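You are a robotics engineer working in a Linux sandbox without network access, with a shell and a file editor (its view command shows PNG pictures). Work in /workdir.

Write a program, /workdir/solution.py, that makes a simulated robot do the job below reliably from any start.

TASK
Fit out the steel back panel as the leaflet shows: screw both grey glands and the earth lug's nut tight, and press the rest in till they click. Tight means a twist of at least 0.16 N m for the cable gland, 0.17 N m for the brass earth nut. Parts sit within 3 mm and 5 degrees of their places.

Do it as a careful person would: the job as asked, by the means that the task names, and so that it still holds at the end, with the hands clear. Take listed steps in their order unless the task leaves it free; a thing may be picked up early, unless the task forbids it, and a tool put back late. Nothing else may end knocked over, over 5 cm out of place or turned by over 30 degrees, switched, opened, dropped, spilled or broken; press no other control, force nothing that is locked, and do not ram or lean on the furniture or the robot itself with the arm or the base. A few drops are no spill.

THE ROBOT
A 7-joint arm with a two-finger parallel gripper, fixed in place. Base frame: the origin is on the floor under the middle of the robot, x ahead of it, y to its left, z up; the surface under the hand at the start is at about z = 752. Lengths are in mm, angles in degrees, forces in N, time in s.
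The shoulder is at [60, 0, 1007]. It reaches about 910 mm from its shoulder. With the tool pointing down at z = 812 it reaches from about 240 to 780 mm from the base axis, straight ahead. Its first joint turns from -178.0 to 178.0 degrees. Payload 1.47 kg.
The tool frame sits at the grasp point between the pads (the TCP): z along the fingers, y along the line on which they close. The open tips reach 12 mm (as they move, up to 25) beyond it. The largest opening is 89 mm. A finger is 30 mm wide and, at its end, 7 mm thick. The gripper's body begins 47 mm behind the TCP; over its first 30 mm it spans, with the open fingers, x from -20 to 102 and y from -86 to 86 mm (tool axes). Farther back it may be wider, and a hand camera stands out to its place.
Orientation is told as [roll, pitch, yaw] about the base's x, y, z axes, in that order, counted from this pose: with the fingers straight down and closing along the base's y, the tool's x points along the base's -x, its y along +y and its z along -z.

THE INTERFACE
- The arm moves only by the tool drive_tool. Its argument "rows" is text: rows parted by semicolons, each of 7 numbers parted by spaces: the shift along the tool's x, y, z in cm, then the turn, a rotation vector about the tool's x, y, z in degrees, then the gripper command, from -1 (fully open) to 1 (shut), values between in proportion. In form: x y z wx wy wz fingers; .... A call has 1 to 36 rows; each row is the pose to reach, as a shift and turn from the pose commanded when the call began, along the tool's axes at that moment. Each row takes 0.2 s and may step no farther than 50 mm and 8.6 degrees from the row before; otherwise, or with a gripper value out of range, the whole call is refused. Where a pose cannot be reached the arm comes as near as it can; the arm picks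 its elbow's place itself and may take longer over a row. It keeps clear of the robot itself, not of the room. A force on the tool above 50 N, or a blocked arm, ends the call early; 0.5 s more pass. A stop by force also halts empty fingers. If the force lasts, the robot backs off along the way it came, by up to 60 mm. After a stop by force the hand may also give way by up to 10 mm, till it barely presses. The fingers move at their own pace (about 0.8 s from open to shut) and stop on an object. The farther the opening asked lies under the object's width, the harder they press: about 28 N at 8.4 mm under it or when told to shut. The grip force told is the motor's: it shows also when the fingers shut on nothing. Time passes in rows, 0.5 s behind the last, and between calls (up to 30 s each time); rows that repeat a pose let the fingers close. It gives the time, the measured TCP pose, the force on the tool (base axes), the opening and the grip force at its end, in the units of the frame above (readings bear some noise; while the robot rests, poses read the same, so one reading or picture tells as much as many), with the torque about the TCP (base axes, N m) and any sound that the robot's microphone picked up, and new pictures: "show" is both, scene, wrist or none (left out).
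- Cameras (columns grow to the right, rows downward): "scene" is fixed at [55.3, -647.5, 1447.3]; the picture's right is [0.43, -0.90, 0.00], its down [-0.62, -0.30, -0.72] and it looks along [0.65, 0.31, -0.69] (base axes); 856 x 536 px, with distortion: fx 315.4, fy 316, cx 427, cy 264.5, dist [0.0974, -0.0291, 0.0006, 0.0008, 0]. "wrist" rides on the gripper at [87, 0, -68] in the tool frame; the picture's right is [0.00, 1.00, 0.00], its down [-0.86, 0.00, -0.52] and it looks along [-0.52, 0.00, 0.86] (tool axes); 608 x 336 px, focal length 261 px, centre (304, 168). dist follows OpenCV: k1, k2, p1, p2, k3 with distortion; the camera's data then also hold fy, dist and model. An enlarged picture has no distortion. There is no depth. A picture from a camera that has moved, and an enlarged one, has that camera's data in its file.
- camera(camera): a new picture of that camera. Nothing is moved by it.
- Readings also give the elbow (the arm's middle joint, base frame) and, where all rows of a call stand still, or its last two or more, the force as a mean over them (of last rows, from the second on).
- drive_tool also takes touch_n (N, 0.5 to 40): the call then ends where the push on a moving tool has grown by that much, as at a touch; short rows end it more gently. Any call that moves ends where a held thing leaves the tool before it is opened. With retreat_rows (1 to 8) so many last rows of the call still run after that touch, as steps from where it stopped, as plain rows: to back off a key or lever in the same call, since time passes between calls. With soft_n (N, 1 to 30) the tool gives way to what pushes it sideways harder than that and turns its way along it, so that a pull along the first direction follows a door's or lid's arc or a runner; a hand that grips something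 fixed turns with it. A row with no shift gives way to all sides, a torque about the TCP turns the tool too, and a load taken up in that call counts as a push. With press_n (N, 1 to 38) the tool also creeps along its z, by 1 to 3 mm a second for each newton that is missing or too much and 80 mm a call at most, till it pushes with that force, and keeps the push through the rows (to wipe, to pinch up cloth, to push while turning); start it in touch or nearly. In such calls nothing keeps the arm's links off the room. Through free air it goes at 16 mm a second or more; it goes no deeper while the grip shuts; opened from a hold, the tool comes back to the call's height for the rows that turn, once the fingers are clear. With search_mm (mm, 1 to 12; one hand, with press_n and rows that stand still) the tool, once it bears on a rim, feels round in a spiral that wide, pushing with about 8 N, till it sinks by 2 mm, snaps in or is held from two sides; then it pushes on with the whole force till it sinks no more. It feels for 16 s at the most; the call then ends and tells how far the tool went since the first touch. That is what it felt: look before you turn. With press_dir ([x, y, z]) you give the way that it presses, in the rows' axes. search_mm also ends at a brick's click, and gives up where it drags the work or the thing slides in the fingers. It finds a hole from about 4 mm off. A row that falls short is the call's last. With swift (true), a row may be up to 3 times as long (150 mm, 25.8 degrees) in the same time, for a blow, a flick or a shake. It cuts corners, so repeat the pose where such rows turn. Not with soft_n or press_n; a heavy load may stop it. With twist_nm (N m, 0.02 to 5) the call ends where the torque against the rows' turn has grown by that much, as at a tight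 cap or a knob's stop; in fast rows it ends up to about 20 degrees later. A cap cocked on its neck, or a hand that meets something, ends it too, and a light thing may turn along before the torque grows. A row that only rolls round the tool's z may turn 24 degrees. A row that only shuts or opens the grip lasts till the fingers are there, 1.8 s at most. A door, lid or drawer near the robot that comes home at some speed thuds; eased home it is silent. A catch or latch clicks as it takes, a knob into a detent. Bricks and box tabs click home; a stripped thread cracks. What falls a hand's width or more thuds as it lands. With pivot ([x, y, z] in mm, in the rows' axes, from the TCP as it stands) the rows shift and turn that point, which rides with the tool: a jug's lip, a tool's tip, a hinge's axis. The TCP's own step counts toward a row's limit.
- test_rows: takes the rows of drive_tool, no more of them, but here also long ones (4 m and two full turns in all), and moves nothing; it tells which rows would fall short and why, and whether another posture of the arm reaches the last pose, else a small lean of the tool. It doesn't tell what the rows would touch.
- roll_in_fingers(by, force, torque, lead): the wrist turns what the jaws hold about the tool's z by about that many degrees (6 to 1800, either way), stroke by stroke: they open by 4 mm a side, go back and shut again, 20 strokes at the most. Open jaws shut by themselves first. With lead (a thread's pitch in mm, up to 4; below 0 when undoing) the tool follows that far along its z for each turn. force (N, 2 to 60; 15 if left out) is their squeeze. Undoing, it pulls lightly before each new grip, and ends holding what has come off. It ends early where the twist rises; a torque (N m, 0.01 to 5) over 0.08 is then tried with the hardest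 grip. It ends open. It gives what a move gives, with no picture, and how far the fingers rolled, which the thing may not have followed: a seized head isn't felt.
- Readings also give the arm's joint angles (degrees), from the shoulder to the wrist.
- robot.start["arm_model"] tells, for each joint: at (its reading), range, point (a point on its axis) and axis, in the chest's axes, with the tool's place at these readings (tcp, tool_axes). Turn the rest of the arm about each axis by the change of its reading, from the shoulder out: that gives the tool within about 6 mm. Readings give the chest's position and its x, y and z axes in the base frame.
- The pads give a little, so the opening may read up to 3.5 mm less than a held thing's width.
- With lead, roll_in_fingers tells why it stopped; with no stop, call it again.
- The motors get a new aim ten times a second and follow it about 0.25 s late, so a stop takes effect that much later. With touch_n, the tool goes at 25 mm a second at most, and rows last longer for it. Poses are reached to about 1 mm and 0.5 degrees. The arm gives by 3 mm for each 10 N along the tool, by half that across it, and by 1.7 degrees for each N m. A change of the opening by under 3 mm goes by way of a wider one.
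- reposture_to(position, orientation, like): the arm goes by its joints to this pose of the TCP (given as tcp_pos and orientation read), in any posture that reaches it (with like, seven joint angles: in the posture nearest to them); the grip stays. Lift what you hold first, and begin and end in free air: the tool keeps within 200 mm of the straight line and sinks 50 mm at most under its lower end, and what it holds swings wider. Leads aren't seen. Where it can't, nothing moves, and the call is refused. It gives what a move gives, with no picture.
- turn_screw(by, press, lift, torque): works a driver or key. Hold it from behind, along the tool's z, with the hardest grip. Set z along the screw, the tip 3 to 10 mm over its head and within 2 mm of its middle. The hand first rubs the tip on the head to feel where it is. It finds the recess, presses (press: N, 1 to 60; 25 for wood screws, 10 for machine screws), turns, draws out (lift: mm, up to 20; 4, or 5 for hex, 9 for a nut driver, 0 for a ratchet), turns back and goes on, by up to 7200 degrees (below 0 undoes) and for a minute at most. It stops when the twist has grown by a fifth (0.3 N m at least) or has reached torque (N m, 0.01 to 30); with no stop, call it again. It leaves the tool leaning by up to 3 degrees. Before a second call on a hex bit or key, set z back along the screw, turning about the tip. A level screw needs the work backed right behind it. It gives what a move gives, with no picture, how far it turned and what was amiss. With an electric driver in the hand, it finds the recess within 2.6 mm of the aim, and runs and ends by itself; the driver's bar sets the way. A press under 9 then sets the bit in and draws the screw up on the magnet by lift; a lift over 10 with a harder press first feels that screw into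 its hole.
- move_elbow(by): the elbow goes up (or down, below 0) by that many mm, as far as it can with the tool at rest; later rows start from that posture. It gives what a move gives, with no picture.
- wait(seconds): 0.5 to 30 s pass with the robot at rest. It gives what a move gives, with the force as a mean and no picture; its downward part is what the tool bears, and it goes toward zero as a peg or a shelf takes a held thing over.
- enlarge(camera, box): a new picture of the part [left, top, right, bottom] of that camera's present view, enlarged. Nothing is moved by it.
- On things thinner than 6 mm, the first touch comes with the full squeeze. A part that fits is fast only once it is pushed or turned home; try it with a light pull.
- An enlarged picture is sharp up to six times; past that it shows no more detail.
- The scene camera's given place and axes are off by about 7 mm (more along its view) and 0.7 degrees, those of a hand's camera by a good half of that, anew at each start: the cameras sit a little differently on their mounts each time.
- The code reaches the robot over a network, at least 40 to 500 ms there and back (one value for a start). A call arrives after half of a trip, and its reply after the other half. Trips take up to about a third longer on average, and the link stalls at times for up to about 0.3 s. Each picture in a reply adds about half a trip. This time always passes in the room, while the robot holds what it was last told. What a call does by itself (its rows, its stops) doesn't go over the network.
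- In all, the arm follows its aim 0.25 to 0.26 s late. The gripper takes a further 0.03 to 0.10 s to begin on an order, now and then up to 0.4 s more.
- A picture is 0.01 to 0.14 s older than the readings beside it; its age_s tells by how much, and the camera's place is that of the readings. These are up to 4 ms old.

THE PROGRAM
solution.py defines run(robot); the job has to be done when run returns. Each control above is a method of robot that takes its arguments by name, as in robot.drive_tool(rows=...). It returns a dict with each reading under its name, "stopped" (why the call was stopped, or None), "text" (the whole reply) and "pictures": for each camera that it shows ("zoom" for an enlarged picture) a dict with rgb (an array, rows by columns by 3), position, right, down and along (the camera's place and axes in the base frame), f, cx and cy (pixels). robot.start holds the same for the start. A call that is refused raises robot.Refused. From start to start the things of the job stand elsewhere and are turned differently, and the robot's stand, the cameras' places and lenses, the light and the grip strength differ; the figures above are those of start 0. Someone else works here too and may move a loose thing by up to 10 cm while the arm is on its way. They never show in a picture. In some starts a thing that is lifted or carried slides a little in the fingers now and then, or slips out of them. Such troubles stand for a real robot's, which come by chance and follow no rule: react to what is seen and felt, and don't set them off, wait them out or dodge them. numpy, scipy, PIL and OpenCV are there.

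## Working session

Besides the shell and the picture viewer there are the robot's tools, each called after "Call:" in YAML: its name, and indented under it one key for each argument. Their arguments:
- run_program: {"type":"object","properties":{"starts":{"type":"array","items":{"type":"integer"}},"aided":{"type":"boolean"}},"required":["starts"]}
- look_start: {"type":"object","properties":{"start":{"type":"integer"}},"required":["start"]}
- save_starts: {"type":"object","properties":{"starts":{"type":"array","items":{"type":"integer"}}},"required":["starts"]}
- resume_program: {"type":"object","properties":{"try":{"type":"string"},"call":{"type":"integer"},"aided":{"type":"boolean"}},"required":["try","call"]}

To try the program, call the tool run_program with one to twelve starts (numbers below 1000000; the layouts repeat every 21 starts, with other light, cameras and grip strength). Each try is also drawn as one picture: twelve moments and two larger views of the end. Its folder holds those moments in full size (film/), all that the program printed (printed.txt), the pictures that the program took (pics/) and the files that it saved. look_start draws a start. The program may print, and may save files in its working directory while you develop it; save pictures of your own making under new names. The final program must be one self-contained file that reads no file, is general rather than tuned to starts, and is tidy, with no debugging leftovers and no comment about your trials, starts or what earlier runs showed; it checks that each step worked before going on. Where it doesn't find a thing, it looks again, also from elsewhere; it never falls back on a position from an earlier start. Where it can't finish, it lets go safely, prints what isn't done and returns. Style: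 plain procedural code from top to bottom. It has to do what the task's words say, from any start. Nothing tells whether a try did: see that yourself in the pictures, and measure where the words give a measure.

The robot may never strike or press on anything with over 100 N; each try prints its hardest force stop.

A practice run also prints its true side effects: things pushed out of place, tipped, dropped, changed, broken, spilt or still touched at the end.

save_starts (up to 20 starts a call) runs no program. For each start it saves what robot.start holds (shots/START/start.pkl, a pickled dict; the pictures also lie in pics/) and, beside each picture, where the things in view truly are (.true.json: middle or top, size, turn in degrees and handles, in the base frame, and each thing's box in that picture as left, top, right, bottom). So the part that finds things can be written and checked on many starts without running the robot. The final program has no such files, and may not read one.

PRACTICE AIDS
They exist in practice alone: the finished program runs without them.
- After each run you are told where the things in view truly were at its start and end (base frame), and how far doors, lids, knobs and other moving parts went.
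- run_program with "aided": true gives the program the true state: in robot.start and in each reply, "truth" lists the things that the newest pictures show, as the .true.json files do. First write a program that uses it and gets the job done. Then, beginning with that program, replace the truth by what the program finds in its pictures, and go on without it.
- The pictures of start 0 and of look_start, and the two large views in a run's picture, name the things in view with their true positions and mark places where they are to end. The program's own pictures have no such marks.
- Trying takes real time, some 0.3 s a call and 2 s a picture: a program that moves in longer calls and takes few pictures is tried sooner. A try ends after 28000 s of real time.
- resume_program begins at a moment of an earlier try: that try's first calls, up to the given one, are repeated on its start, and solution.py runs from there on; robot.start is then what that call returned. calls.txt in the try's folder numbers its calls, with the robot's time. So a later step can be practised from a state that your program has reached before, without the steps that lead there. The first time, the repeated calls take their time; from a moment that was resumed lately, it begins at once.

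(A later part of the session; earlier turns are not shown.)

```bash
cd /workdir && python3 - <<'E'
import glob,cv2,numpy as np,os
# overlays are numbered; find those of the pocket inspections by order in log
import re
L=open('runs/032_start10/log.txt').read().splitlines(); n=0; out=[]
for l in L:
    w=l.split()
    if len(w)<2: continue
    if w[1]=='inspect' :
        m=re.search(r'-> ([a-z ]+) (-?[\d.]+) \[(.*?)\] t(\d+) (\d)',l)
        if m and float(m[2])<0.45:
            k=int(m[5]); 
            if float(m[3].split()[0])<-290 and int(w[0])>6000: out.append((l[:110],n+1,k))
            n+=k
    elif w[1] in('hold','seated?'): n+=1
    elif w[1]=='LUG': n+=2
for o in out: print(o)
ims=[]
for _,a,k in out[:3]:
    ims.append(np.hstack([cv2.imread(glob.glob(f'runs/032_start10/ov_{i:03d}_*')[0]) for i in range(a,a+5)]))
cv2.imwrite('viz/m.png',np.vstack(ims))
E
```

```text
('6593 inspect black 0.30 -> buffer 0.10 [-307.6   77.9   13.7] t33 5 truth rubber buffer e[-1.5  1.2 -0.6] t180', 200, 5)
('7233 inspect black 0.30 -> buffer 0.11 [-307.4   77.8   13.8] t34 5 truth rubber buffer e[-1.7  1.1 -0.5] t180', 280, 5)
('7860 inspect black 0.30 -> buffer 0.10 [-307.6   78.    14.1] t33 5 truth rubber buffer e[-1.5  1.2 -0.2] t180', 360, 5)
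('8103 inspect black 0.30 -> buffer 0.09 [-307.8   77.8   14.1] t33 5 truth rubber buffer e[-1.6  1.4 -0.2] t180', 385, 5)
('8334 inspect black 0.30 -> buffer 0.10 [-307.8   77.6   14.1] t32 5 truth rubber buffer e[-1.8  1.4 -0.2] t180', 410, 5)
('8510 inspect black 0.30 -> buffer 0.09 [-307.8   78.7   13.1] t32 5 truth rubber buffer e[-0.7  1.5 -1.2] t180', 425, 5)
('8724 inspect black 0.22 -> buffer 0.01 [-374.2   68.    24.1] t40 5 no truth', 455, 5)
('8829 inspect black 0.30 -> buffer 0.10 [-308.1   77.7   13.5] t27 5 truth rubber buffer e[-1.7  1.7 -0.8] t180', 460, 5)
```

View /workdir/viz/m.png

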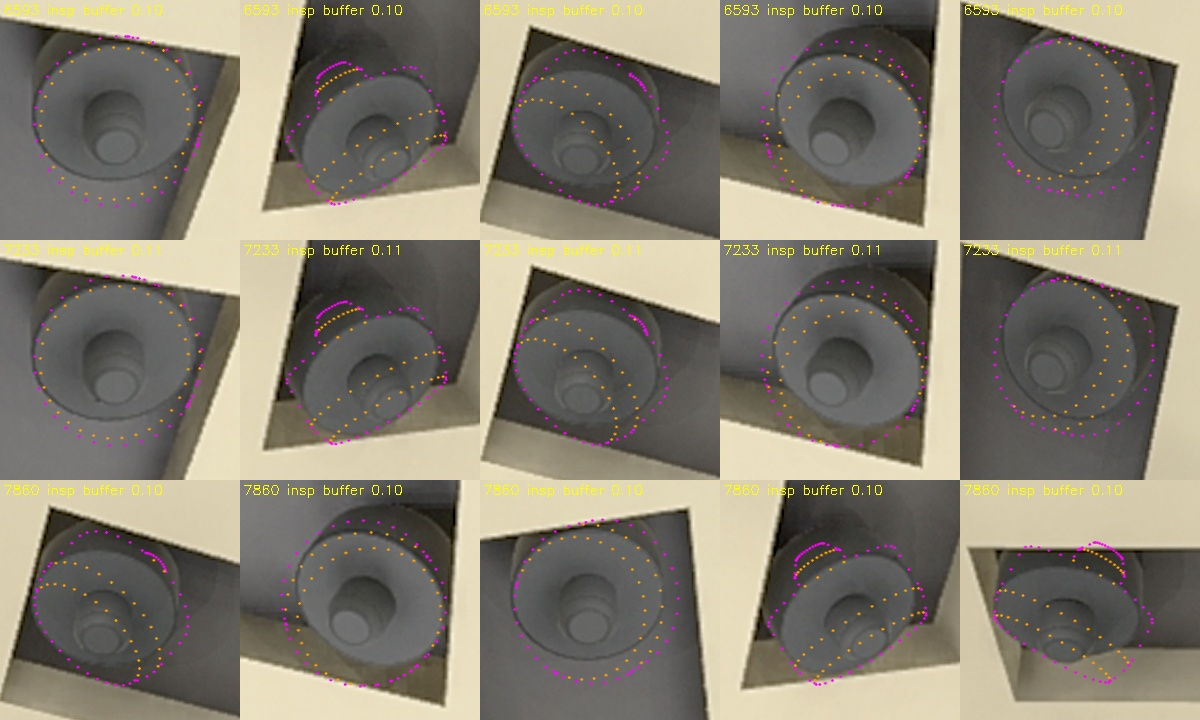

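```bash
cd /workdir; ls; wc -l src/*.py; cat final.sh mk.sh
```

```text
an.sh
ba0.py
cal0.npy
dev.py
devlog.py
drops.py
e1.py
final.sh
handv.py
last.sh
lg.sh
lib0.py
lint.py
m2.py
memmon.sh
mk.sh
mont.py
mos.py
ortho.py
ov.py
picof.py
pics
runs
shots
sidev.py
sol_v029.py
solution.py
src
src_v019
src_v022
src_v024
src_v025
src_v028
src_v029
src_v031
start0
t_all.py
t_cal.py
t_det.py
t_diff.py
t_diff2.py
t_drag.py
t_edge.py
t_fit.py
t_furn.py
t_g16.py
t_gr.py
t_leaf.py
t_list.py
t_low.py
t_lug.py
t_lug2.py
t_lug3.py
t_plan.py
t_plate.py
t_ref.py
t_shape.py
t_sweep.py
t_tight.py
t_up.py
tile.py
v_close.py
viz
x_drop.py
x_err.py
x_jobs.py
x_test.py
   65 src/a_head.py
  181 src/b_arm.py
  227 src/c_world.py
  219 src/d_camera.py
  104 src/e_parts.py
  136 src/f_survey.py
  151 src/g_look.py
  220 src/h_grasp.py
  403 src/i_act.py
  157 src/j_job.py
 1863 total
cd /workdir; cat $(ls src/[a-z]_*.py) | grep -v '# DEV$' > ${1:-solution.py}
cd /workdir; cat $(ls src/[a-z]_*.py) $1 > solution.py
```

```bash
cd /workdir; cp -r src src_v032; cp sol_v029.py solution.py; cat src/a_head.py src/b_arm.py src/c_world.py
```

```text
"""Fits out the steel back panel in the leaflet's order."""
from copy import deepcopy
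from itertools import product
from types import SimpleNamespace

import cv2
import numpy as np
from scipy import ndimage
from scipy.optimize import least_squares
from scipy.sparse.csgraph import dijkstra
from scipy.spatial import ConvexHull
from scipy.spatial.transform import Rotation

S = SimpleNamespace()  # what is known about the robot and the bench
X, Y, Z = np.eye(3)

# The robot.
DOWN = np.diag([-1.0, 1.0, -1.0])  # the tool's axes at orientation [0, 0, 0]
FULL_OPENING = 89.0
JOINT_LOW = np.array([-170, -72, -90, 16, -115, -40, -166])
JOINT_HIGH = np.array([170, 110, 90, 166, 115, 165, 166])
FREE_JOINTS = [0, 1, 3, 4, 5, 6]  # the third stays at 0, which keeps the elbow up
CAMERA_AT = np.array([87.0, 0.0, -68.0])  # the hand camera in the tool frame
CAMERA_AXES = np.array([[0, 1, 0], [-0.8561, 0, -0.5168], [-0.5168, 0, 0.8561]]).T
FOCAL, WIDTH, HEIGHT = 261.1, 608, 336

# The workplace, in the bench frame: u along the panel, v towards the wall, h above the mat.
PANEL_TOP, PLATE_TOP, BOARD_TOP, NEST_FLOOR, STUD_TOP, LUG_SHEET = 30.0, 12.0, 15.0, 3.0, 45.5, 1.2
# The leaflet's steps in their order: part, u, v.
PLACES = [("gland", 112, -62), ("gland", 48, -62), ("grommet", -15, -62), ("grommet", -65, -62),
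          ("grommet", -115, -62), ("clip", 130, 0), ("clip", 75, 0), ("clip", 20, 0), ("grille", -70, 52),
          ("green lamp", 40, 62), ("red lamp", 95, 62), ("lug", -131, 0), ("nut", -155, 0),
          ("buffer", 168, 83), ("buffer", -168, 83), ("buffer", 168, -83), ("buffer", -168, -83)]
THREADS = {"gland": (1.5, 0.3, 1050), "nut": (1.0, 0.22, 2130)}  # lead, torque, degrees till it bears
SLACK = 150  # the degrees by which the nut is undone to free the lug
# The panel's holes: u, v, width.
HOLES = np.array([[112, -62, 19], [48, -62, 19], [-15, -62, 19], [-65, -62, 19], [-115, -62, 19],
                  [130, 0, 10], [75, 0, 10], [20, 0, 10], [95, 62, 15], [40, 62, 15],
                  [168, -83, 9], [-168, -83, 9], [168, 83, 9], [-168, 83, 9]], float)
# The round nests in the two parts boards: u, v, width.
NESTS = np.array([[-260, 30, 22], [-260, -30, 22], [-260, -90, 22], [260, 35, 22], [320, 35, 22],
                  [260, -30, 17.5], [315, -30, 17.5],
                  [-315, -35, 11], [-370, -35, 11], [-315, -90, 11], [-370, -90, 11]])
# Fixed shapes, later ones over earlier ones: u from, u to, v from, v to, h.
MAT = (-590, 590, -222, 455, 0)
PANEL, WINDOW = (-190, 190, -105, 105, PANEL_TOP), (-112, -28, 30, 74, PLATE_TOP)
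JIG = [(-212, 212, -117, 117, PLATE_TOP), PANEL, WINDOW,
       (-212, -182, 24, 56, 46), (182, 212, 24, 56, 46), (-158, -152, -3, 3, 46)]
BOARDS = [(-400, -230, -125, 125, BOARD_TOP), (230, 400, -125, 125, BOARD_TOP)]
LUG_REST = (257, 313, 80, 110, 23)
POCKETS = [(-378, -292, 62, 108, NEST_FLOOR)] + [(u - 7, u + 7, -95, -85, NEST_FLOOR) for u in (260, 315, 370)]
ROOM = [(-900, -640, -222, 600, 140), (640, 900, -222, 600, 140), (-900, -760, 100, 600, 320),
        (760, 900, 100, 600, 320), (-900, 900, 455, 600, 2000)]
LEAFLET_SIZE, BIN_SIZE = (426, 193, 270), (152, 236, 128)  # width, depth, height
LEAFLET_LEAN = 30.0
STATIONS = [(-420, -140), (-140, -140), (140, -140), (420, -140), (480, 70), (200, 70), (-200, 70), (-480, 70),
            (-380, 270), (0, 200), (380, 270)]  # where the survey looks
SURVEY_OFFSETS = [(0, 0), (0, 0), (70, -40), (0, 0), (-70, 40), (0, 0)]  # for the looks of one step
MAP_CORNER, MAP_SHAPE = np.array([-900, -320]), (860, 1801)  # height maps have 1 mm cells
MARGINS = (2, 3, 5, 10)  # side room for the hand, from the least that will do to plenty
SKEWS = [(10, 0, 0), (-10, 0, 0), (0, 0, 20), (0, 0, -20), (16, 0, 0), (-16, 0, 0)]  # for parts hard to get at
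SLIDES = [(0, 0, 0), (4, 0, 0), (-4, 0, 0), (0, 4, 0), (0, -4, 0), (3, 7, 0), (-3, 7, 0),
          (0, 0, 12), (0, 0, -12)]  # how a part may have moved between the pads: along x, along z, in pitch
STAND_OFF = 62.0  # how far back the hand waits, and looks, before it takes a part
CLEAR_FIT, FAINT_FIT = 0.33, 0.12  # scores of a fit: beyond doubt, and the least that may be a part


# ---------------------------------------------------------------- geometry

def unit(v):
    v = np.asarray(v, float)
    return v / np.maximum(np.linalg.norm(v, axis=-1, keepdims=True), 1e-9)


def turn(axis, degrees):
    """The matrix (or matrices) of a turn about an axis."""
    vector = unit(axis) * np.asarray(degrees, float)[..., None]
    return Rotation.from_rotvec(vector, degrees=True).as_matrix()


def angle(a, b):
    return np.degrees(np.arccos(np.clip(np.sum(unit(a) * unit(b), -1), -1, 1)))


def swing(a, b):
    """The smallest turn that takes the direction a to the direction b."""
    axis = np.cross(a, b)
    if np.linalg.norm(axis) < 1e-7:
        axis = np.cross(a, X if abs(unit(a)[0]) < 0.9 else Y)
    return turn(axis, angle(a, b))


def plumb(R):
    """A tool's axes with the fingers set straight down."""
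    return swing(R[:, 2], -Z) @ R


def turn_between(a, b):
    return np.degrees(Rotation.from_matrix(np.swapaxes(a, -1, -2) @ b).magnitude())


def azimuth(p):
    """The bearing of a point from the arm's first joint."""
    p = np.asarray(p)
    return np.degrees(np.arctan2(p[..., 1] - S.shoulder[1], p[..., 0] - S.shoulder[0]))


def on_bench(u, v, h=0.0):
    """Bench frame (u along the panel, v towards the wall, h above the mat) to base frame."""
    return S.origin + np.stack(np.broadcast_arrays(u, v, h), -1) @ S.axes.T


def to_bench(p):
    return (np.asarray(p) - S.origin) @ S.axes


# ---------------------------------------------------------------- the arm

def forward(q):
    """Tool poses, joint axes and points on them, for rows of joint angles."""
    model = S.robot.start["arm_model"]
    R = np.tile(np.array(S.robot.start["chest axes"]).T, (len(q), 1, 1))
    t = np.tile(np.array(S.robot.start["chest position"]), (len(q), 1))
    axes, points = [], []
    for j, (axis, point) in enumerate(zip(unit(model["axis"]), np.array(model["point"]))):
        axes.append(R @ axis)
        points.append(R @ point + t)
        R = R @ turn(axis, q[:, j] - model["at"][j])
        t = points[-1] - R @ point
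    return (R @ np.array(model["tcp"]) + t, R @ np.array(model["tool_axes"]).T,
            np.stack(axes, 1), np.stack(points, 1))


def off_pose(q, p, R):
    """How far postures leave the tool from poses, and how each free joint moves it."""
    at, axes_at, axes, points = forward(q)
    miss = np.hstack([(p - at) / 300, Rotation.from_matrix(R @ axes_at.transpose(0, 2, 1)).as_rotvec()])
    return miss, np.concatenate([np.cross(axes, at[:, None] - points) / 300, axes], 2)[:, FREE_JOINTS]


def within_range(q):
    return np.all((q >= JOINT_LOW) & (q <= JOINT_HIGH), 1)


def inverse(p, R):
    """Joint angles with the elbow up for tool poses, and which of them are safely in reach."""
    p, R = np.reshape(p, (-1, 3)), np.reshape(R, (-1, 3, 3))
    q = np.tile([0.0, 15, 0, 100, 0, 65, 0], (len(p), 1))
    q[:, 0] = azimuth(p - 240 * R[:, :, 2])
    q[:, 6] = (q[:, 0] - np.degrees(np.arctan2(-R[:, 0, 1], R[:, 1, 1]))) % 360 - 180
    for _ in range(30):
        miss, J = off_pose(q, p, R)
        if np.abs(miss).max() < 1e-4:
            break
        step = np.linalg.solve(J @ J.transpose(0, 2, 1) + 5e-4 * np.eye(6), J @ miss[..., None])[..., 0]
        q[:, FREE_JOINTS] += np.degrees(step / np.maximum(1, np.abs(step).max(1, keepdims=True) / 0.5))
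    q[:, 6] = (q[:, 6] + 180) % 360 - 180
    return q, within_range(q) & (np.abs(miss).max(1) < 2e-3)


def steer(way, p, R):
    """Postures that bring the tool to poses, giving way in its turn so as to stay near the postures of a way."""
    q, weights = way.copy(), np.array([400, 400, 400, 1, 1, 1])
    for _ in range(12):
        miss, J = off_pose(q, p, R)
        pull = J * weights @ miss[..., None] + 0.05 * np.radians(way - q)[:, FREE_JOINTS, None]
        step = np.linalg.solve(J * weights @ J.transpose(0, 2, 1) + 0.05 * np.eye(6), pull)[..., 0]
        q[:, FREE_JOINTS] += np.degrees(step / np.maximum(1, np.abs(step).max(1, keepdims=True) / 0.3))
    return q


def tip_reach(opening):
    """How far the finger tips stand beyond the TCP."""
    return np.sqrt(55.4 ** 2 - (opening / 2 - 8.5) ** 2) - 30.1


def take(reply, aim=None):
    """Keeps a reply's readings, and the pose that the arm is now told to hold."""
    S.reply = reply
    S.p = np.array(reply["tcp_pos"], float)
    S.R = Rotation.from_euler("xyz", reply["orientation"], degrees=True).as_matrix() @ DOWN
    close = aim and np.linalg.norm(aim[0] - S.p) < 3 and turn_between(aim[1], S.R) < 1.5
    S.aim = aim if close and not reply["stopped"] else (S.p, S.R)
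    S.heard += [told[6:].strip() for told in reply["text"].splitlines() if told.startswith("heard:")]
    return reply


def follow(poses, **options):
    """Drives the tool through poses, one a row. False where the arm was stopped."""
    for first in range(0, len(poses), 36):
        p0, R0 = S.aim
        batch = poses[first:first + 36]
        rows = [np.r_[R0.T @ (p - p0) / 10, Rotation.from_matrix(R0.T @ R).as_rotvec(degrees=True),
                      1 - 2 * S.opening / FULL_OPENING] for p, R in batch]
        text = "; ".join(" ".join(f"{value:.4f}" for value in row) for row in rows)
        if take(S.robot.drive_tool(rows=text, **options), batch[-1])["stopped"]:
            return False
    return True


def line(start, end, step=45.0):
    """Poses along a straight way, at most a step apart."""
    vector = Rotation.from_matrix(start[1].T @ end[1]).as_rotvec()
    count = int(max(1, np.ceil(np.linalg.norm(end[0] - start[0]) / step),
                    np.ceil(np.degrees(np.linalg.norm(vector)) / 8)))
    return [(start[0] + (end[0] - start[0]) * k / count,
             start[1] @ Rotation.from_rotvec(vector * k / count).as_matrix())
            for k in range(1, count + 1)]


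def joined(poses):
    """Poses along the straight ways from each pose to the next."""
    return [pose for ends in zip(poses, poses[1:]) for pose in line(*ends, 30)]


def shift(by, step=45.0):
    """Moves the tool straight by a vector."""
    return follow(line(S.aim, (S.aim[0] + by, S.aim[1]), step))


def settle_at(p, R):
    """Brings the measured pose to the one asked for, as near as the joints allow."""
    for tolerance in (0.4, 0.5, 0.6, 0.7, 0.8):
        if np.linalg.norm(p - S.p) < tolerance and turn_between(R, S.R) < 0.6:
            break
        goal = (S.aim[0] + 0.7 * (p - S.p), R @ S.R.T @ S.aim[1])
        if not follow(line(S.aim, goal, 10) + [goal]):
            break


def set_fingers(opening):
    if opening != S.opening:
        S.opening = min(opening, FULL_OPENING)
        follow([S.aim] * 3)


def reposture(q):
    """Goes to a posture by the joints; where the robot plans no such move, by rows along the same way."""
    places, axes = forward(np.linspace(S.reply["joint angles"], q, 25))[:2]
    orientation = Rotation.from_matrix(axes[-1] @ DOWN).as_euler("xyz", degrees=True)
    try:
        reply = S.robot.reposture_to(position=places[-1].tolist(), orientation=orientation.tolist(), like=q.tolist())
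    except S.robot.Refused:
        dev_log("REFUSED", np.round(S.reply["joint angles"]), q.round())  # DEV
        return follow(joined([S.aim, *zip(places[1:], axes[1:])]))
    return not take(reply, (places[-1], axes[-1]))["stopped"]


# ---------------------------------------------------------------- what stands in the way

def cells(uv):
    """Columns and rows of bench places in a height map."""
    return np.clip(np.rint(uv[..., :2] - MAP_CORNER), 0, np.array(MAP_SHAPE[::-1]) - 1).astype(np.int32)


def height_at(heights, uv):
    column, row = np.moveaxis(cells(np.asarray(uv)), -1, 0)
    return heights[row, column]


def over(box, uv, margin=0):
    """Whether bench places lie over a fixed shape, or within a margin of it."""
    return np.all((uv[..., :2] + margin >= box[0:4:2]) & (uv[..., :2] - margin <= box[1:4:2]), -1)


def draw_ground():
    """The height map of all that is fixed."""
    heights = np.zeros(MAP_SHAPE, np.float32)
    for u0, u1, v0, v1, h in JIG + BOARDS + [LUG_REST] + POCKETS + ROOM:
        cv2.rectangle(heights, *cells(np.array([[u0, v0], [u1, v1]])).tolist(), float(h), -1)
    for holes, floor in ((NESTS, NEST_FLOOR), (HOLES, PLATE_TOP)):
        for u, v, width in holes:
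            cv2.circle(heights, cells(np.array([u, v])).tolist(), int(width / 2), floor, -1)
    return heights


def map_places(origin, yaw):
    """Every cell's place along and behind a front edge, given by its middle and its turn."""
    v, u = np.indices(MAP_SHAPE, np.float32) + (MAP_CORNER - origin)[::-1, None, None].astype(np.float32)
    cos, sin = np.cos(np.radians(yaw)), np.sin(np.radians(yaw))
    return u * cos + v * sin, v * cos - u * sin


def draw_part(heights, part):
    for points in outline_of(part):
        hull = cv2.convexHull(cells(points))
        left, top, width, height = cv2.boundingRect(hull)
        patch = heights[top:top + height, left:left + width]
        cover = cv2.fillConvexPoly(np.zeros_like(patch), hull - [left, top], float(points[:, 2].max()))
        np.maximum(patch, cover, out=patch)


def grow(heights, margin):
    return cv2.dilate(heights, cv2.getStructuringElement(cv2.MORPH_ELLIPSE, (2 * margin + 1,) * 2))


def update_world(target=None):
    """Height maps of all but a target part (what is known exactly, all, and that grown), and one for travel."""
    others = [part for part in S.parts if part.solid and part is not target]
    S.exact = np.maximum(S.ground, S.furniture)
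    for part in others:
        if part.kind:
            draw_part(S.exact, part)
    S.heights = S.exact.copy()
    for part in others:
        if not part.kind:
            draw_part(S.heights, part)
    S.grown = [grow(S.heights, margin) for margin in MARGINS]
    S.room = S.heights.copy()
    if target is not None:
        draw_part(S.room, target)
    S.room = grow(S.room, MARGINS[-1])


def outline_of(part):
    """A part's convex pieces in the bench frame; a wide post while its pose isn't known."""
    if part.kind:
        return [to_bench(part.p + piece @ part.R.T) for piece in KINDS[part.kind].pieces]
    return [to_bench(part.p) + ring(60 if part.width > 45 else 21, 22)]


def box_points(xs, ys, zs, spacing):
    """Points all over the faces of a box."""
    grid = np.stack(np.meshgrid(*[np.linspace(a, b, int(np.ceil(abs(b - a) / spacing)) + 1)
                                  for a, b in (xs, ys, zs)], indexing="ij"), -1)
    inner = np.zeros(grid.shape[:3], bool)
    inner[1:-1, 1:-1, 1:-1] = True
    return grid[~inner]


def hand_points(opening):
    """Points on the fingers and on the rest of the hand, in the tool frame."""
    y, z = opening / 2, tip_reach(opening)
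    finger = np.vstack([box_points((-15, 15), (y, y + 7), (z - 12, z), 3.5),
                        box_points((-15, 15), (y, y + 7), (z - 38, z - 16), 7),
                        box_points((-8, 8), (y + 12.5, y + 12.5), (z - 42, z - 8), 5)])
    link = np.vstack([box_points((-13, 13), (min(y + out, 86),) * 2, (z - back - 12, z - back), 13)
                      for out, back in ((14, 42), (26, 50), (38, 59), (49, 67))])
    body = np.vstack([link, link * [1, -1, 1], box_points((-20, 30), (-51, 51), (-90, -47), 15),
                      box_points((-38, 38), (-45, 45), (-240, -100), 20),
                      box_points((-55, -31), (-17, 17), (-117, -81), 12),
                      box_points((45, 110), (-35, 35), (-105, -60), 15)])
    return np.vstack([finger, finger * [1, -1, 1]]), body


def gap(p, R, points, heights):
    """For each pose, the least height of points in the tool frame over a height map."""
    least = np.empty(len(p))
    for first in range(0, len(p), 200):
        batch = slice(first, first + 200)
        places = to_bench(p[batch])[:, None] + points @ (R[batch].transpose(0, 2, 1) @ S.axes)
        least[batch] = (places[..., 2] - height_at(heights, places)).min(1)
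    return least


def in_sight(points, eyes):
    """Whether nothing in the height map stands between points and eyes."""
    start = to_bench(points)
    way = unit(to_bench(eyes) - start)
    steps = np.array([1.5, 3, 5, 8, 12, 17, 24, 33, 45, 60, 85, 120, 160])
    places = start[..., None, :] + way[..., None, :] * steps[:, None]
    return (places[..., 2] > height_at(S.exact, places)).all(-1)


def arm_clear(q):
    """Whether the wrist and the forearm stay off the room, for rows of joint angles."""
    joints = to_bench(forward(q)[3])
    middles = np.stack([joints[:, 6], joints[:, 5], 0.7 * joints[:, 5] + 0.3 * joints[:, 3]], 1)
    places = middles[:, :, None] + np.vstack([ring(62, -25, 10), ring(35, -62, 6)])
    return (places[..., 2] > height_at(S.room, places)).all((1, 2))


def headroom(p, R, above=12.0):
    """How far the hand as it is now, with what it holds, could sink at poses and still have room to pass."""
    fingers, body = hand_points(S.opening if S.held is None else S.reply["opening"])
    if S.held is not None:
        fingers = np.vstack([fingers, S.held.p + KINDS[S.held.kind].points @ S.held.R.T])
    return np.minimum(gap(p, R, fingers[::3], S.room) - above, gap(p, R, body, S.room) - 4)


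def sweep(q0, q1):
    """Postures close together along the way by the joints from one to another."""
    return np.linspace(q0, q1, int(np.abs(q1 - q0)[:6].max() / 1.5 + abs(q1 - q0)[6] / 10) + 2)


def passable(q0, q1, here=None):
    """Whether the way between two postures is clear; the hand may leave a cramped pose here."""
    way = sweep(q0, q1)
    p, R = forward(way)[:2]
    clear = (headroom(p, R) > 0) & arm_clear(way)
    if here:
        clear |= (np.linalg.norm(p - here[0], axis=1) + 3 * turn_between(R, here[1]) < 25) & (p[:, 2] > p[0, 2] - 1)
    return clear.all()


def ways_out(p, R, q, here=None):
    """Postures above and beside a pose that are reached from it in the clear, each with its cost."""
    inward = unit((S.shoulder - p) * [1, 1, 0])
    sides = [0 * Z, 50 * inward, -60 * inward, -70 * S.axes[:, 1], 140 * inward]
    offsets = np.array([rise * Z + side for rise in (25, 60, 120, 200, 300) for side in sides])
    stops, fine = inverse(p + offsets, np.tile(R, (len(offsets), 1, 1)))
    costs = np.linalg.norm(offsets * [0.6, 0.6, 1], axis=1)
    return [(0, q)] + [(cost, stop) for cost, stop in zip(costs[fine], stops[fine]) if passable(q, stop, here)]


def track(ends):
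    """The corners of a short way over the bench that keeps off its edge, the open window and what stands high."""
    stops = np.stack(np.meshgrid(np.arange(-550, 551, 50), np.arange(-130, 251, 40)), -1).reshape(-1, 2)
    stops = np.vstack([to_bench(ends)[:, :2], stops[np.linalg.norm(on_bench(*stops.T) - S.shoulder, axis=1) < 720]])
    places = np.linspace(stops[:, None], stops, 30)
    risk = 6 * ramp(places[..., 1], 0, MAT[2]) + height_at(S.room, places) / 60
    if not any(part.kind == "grille" and part.seated for part in S.parts):
        risk += 8 * over(WINDOW, places, 35)
    costs = (1 + risk.mean(0)) * np.linalg.norm(stops[:, None] - stops, axis=2) + 15
    onward, corners = dijkstra(costs, indices=1, return_predecessors=True)[1], [0]
    while corners[-1] != 1:
        corners.append(onward[corners[-1]])
    return on_bench(*stops[corners].T)


def low_way(p, R, goal):
    """Rows that carry a load to a pose close over the bench; none where the arm can't keep to such a way."""
    start, ends = np.array(S.reply["joint angles"]), np.array([S.aim[0], p])
    corners = track(ends)
    lengths = np.r_[0, np.cumsum(np.linalg.norm(np.diff(corners, axis=0), axis=1))]
    way = np.linspace(start, goal, max(len(sweep(start, goal)), int(lengths[-1] / 11)))
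    places = np.stack([np.interp(np.linspace(0, lengths[-1], len(way)), lengths, values) for values in corners.T], 1)
    axes = turns = forward(way)[1]
    apart = np.linalg.norm(places[:, None, :2] - places[:, :2], axis=2)
    for _ in range(2):
        least = places[:, 2] - headroom(places, axes)
        least[[0, -1]] = np.maximum(least[[0, -1]], ends[:, 2])
        places[:, 2] = (least - np.maximum(apart - 20, 0) / 2).max(1)
        q = steer(way, places, turns)
        reached, axes = forward(q)[:2]
    if np.abs(reached - places).max() > 2 or not (within_range(q) & arm_clear(q) & (headroom(places, axes) > -2)).all():
        dev_log("NO LOW WAY", to_bench(S.p).round(), to_bench(p).round())  # DEV
        return []
    dev_log("low", to_bench(places)[::max(len(way) // 6, 1)].round().astype(int).tolist())  # DEV
    poses = list(zip(places, axes))
    return joined([S.aim, poses[0], *poses[::2], poses[-1], (p, R), (p, R), (p, R)])


def travel(p, R):
    """Goes to a pose in free air by the lowest clear way: with a load by rows, else by the joints."""
    (goal,), (reachable,) = inverse(p, R)
    if not reachable:
        return False
    if S.held is not None:
        if not follow(low_way(p, R, goal)):
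            dev_log("CARRY STOP", to_bench(S.p).round(), S.reply["stopped"])  # DEV
            shift(50 * Z, 15)
            return False
        dev_log("carried", (S.reply["joint angles"] - goal).round(), (S.p - p).round(1))  # DEV
        if np.linalg.norm(S.p - p) < 3 and turn_between(S.R, R) < 1.5:
            return True
    start, here = np.array(S.reply["joint angles"]), (S.p, S.R)
    stops = [start, goal]
    if not passable(start, goal, here):
        pairs = product(ways_out(*here, start, here), ways_out(p, R, goal))
        pairs = sorted(pairs, key=lambda ends: ends[0][0] + ends[1][0])
        stops = next(([start, a, b, goal] for (_, a), (_, b) in pairs if passable(a, b, here)), None)
    if stops is None:
        dev_log("NO WAY", to_bench(S.p).round(), to_bench(p).round())  # DEV
        return False
    for a, b in zip(stops, stops[1:]):
        if a is b:
            continue
        for q in np.linspace(a, b, int(np.abs(b - a)[:6].max() / 65) + 2)[1:]:
            if not reposture(q):
                dev_log("TRAVEL STOP", to_bench(S.p).round(), S.reply["stopped"])  # DEV
                return False
    return np.linalg.norm(S.p - p) < 15 and turn_between(S.R, R) < 5 and follow([(p, R)])
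```

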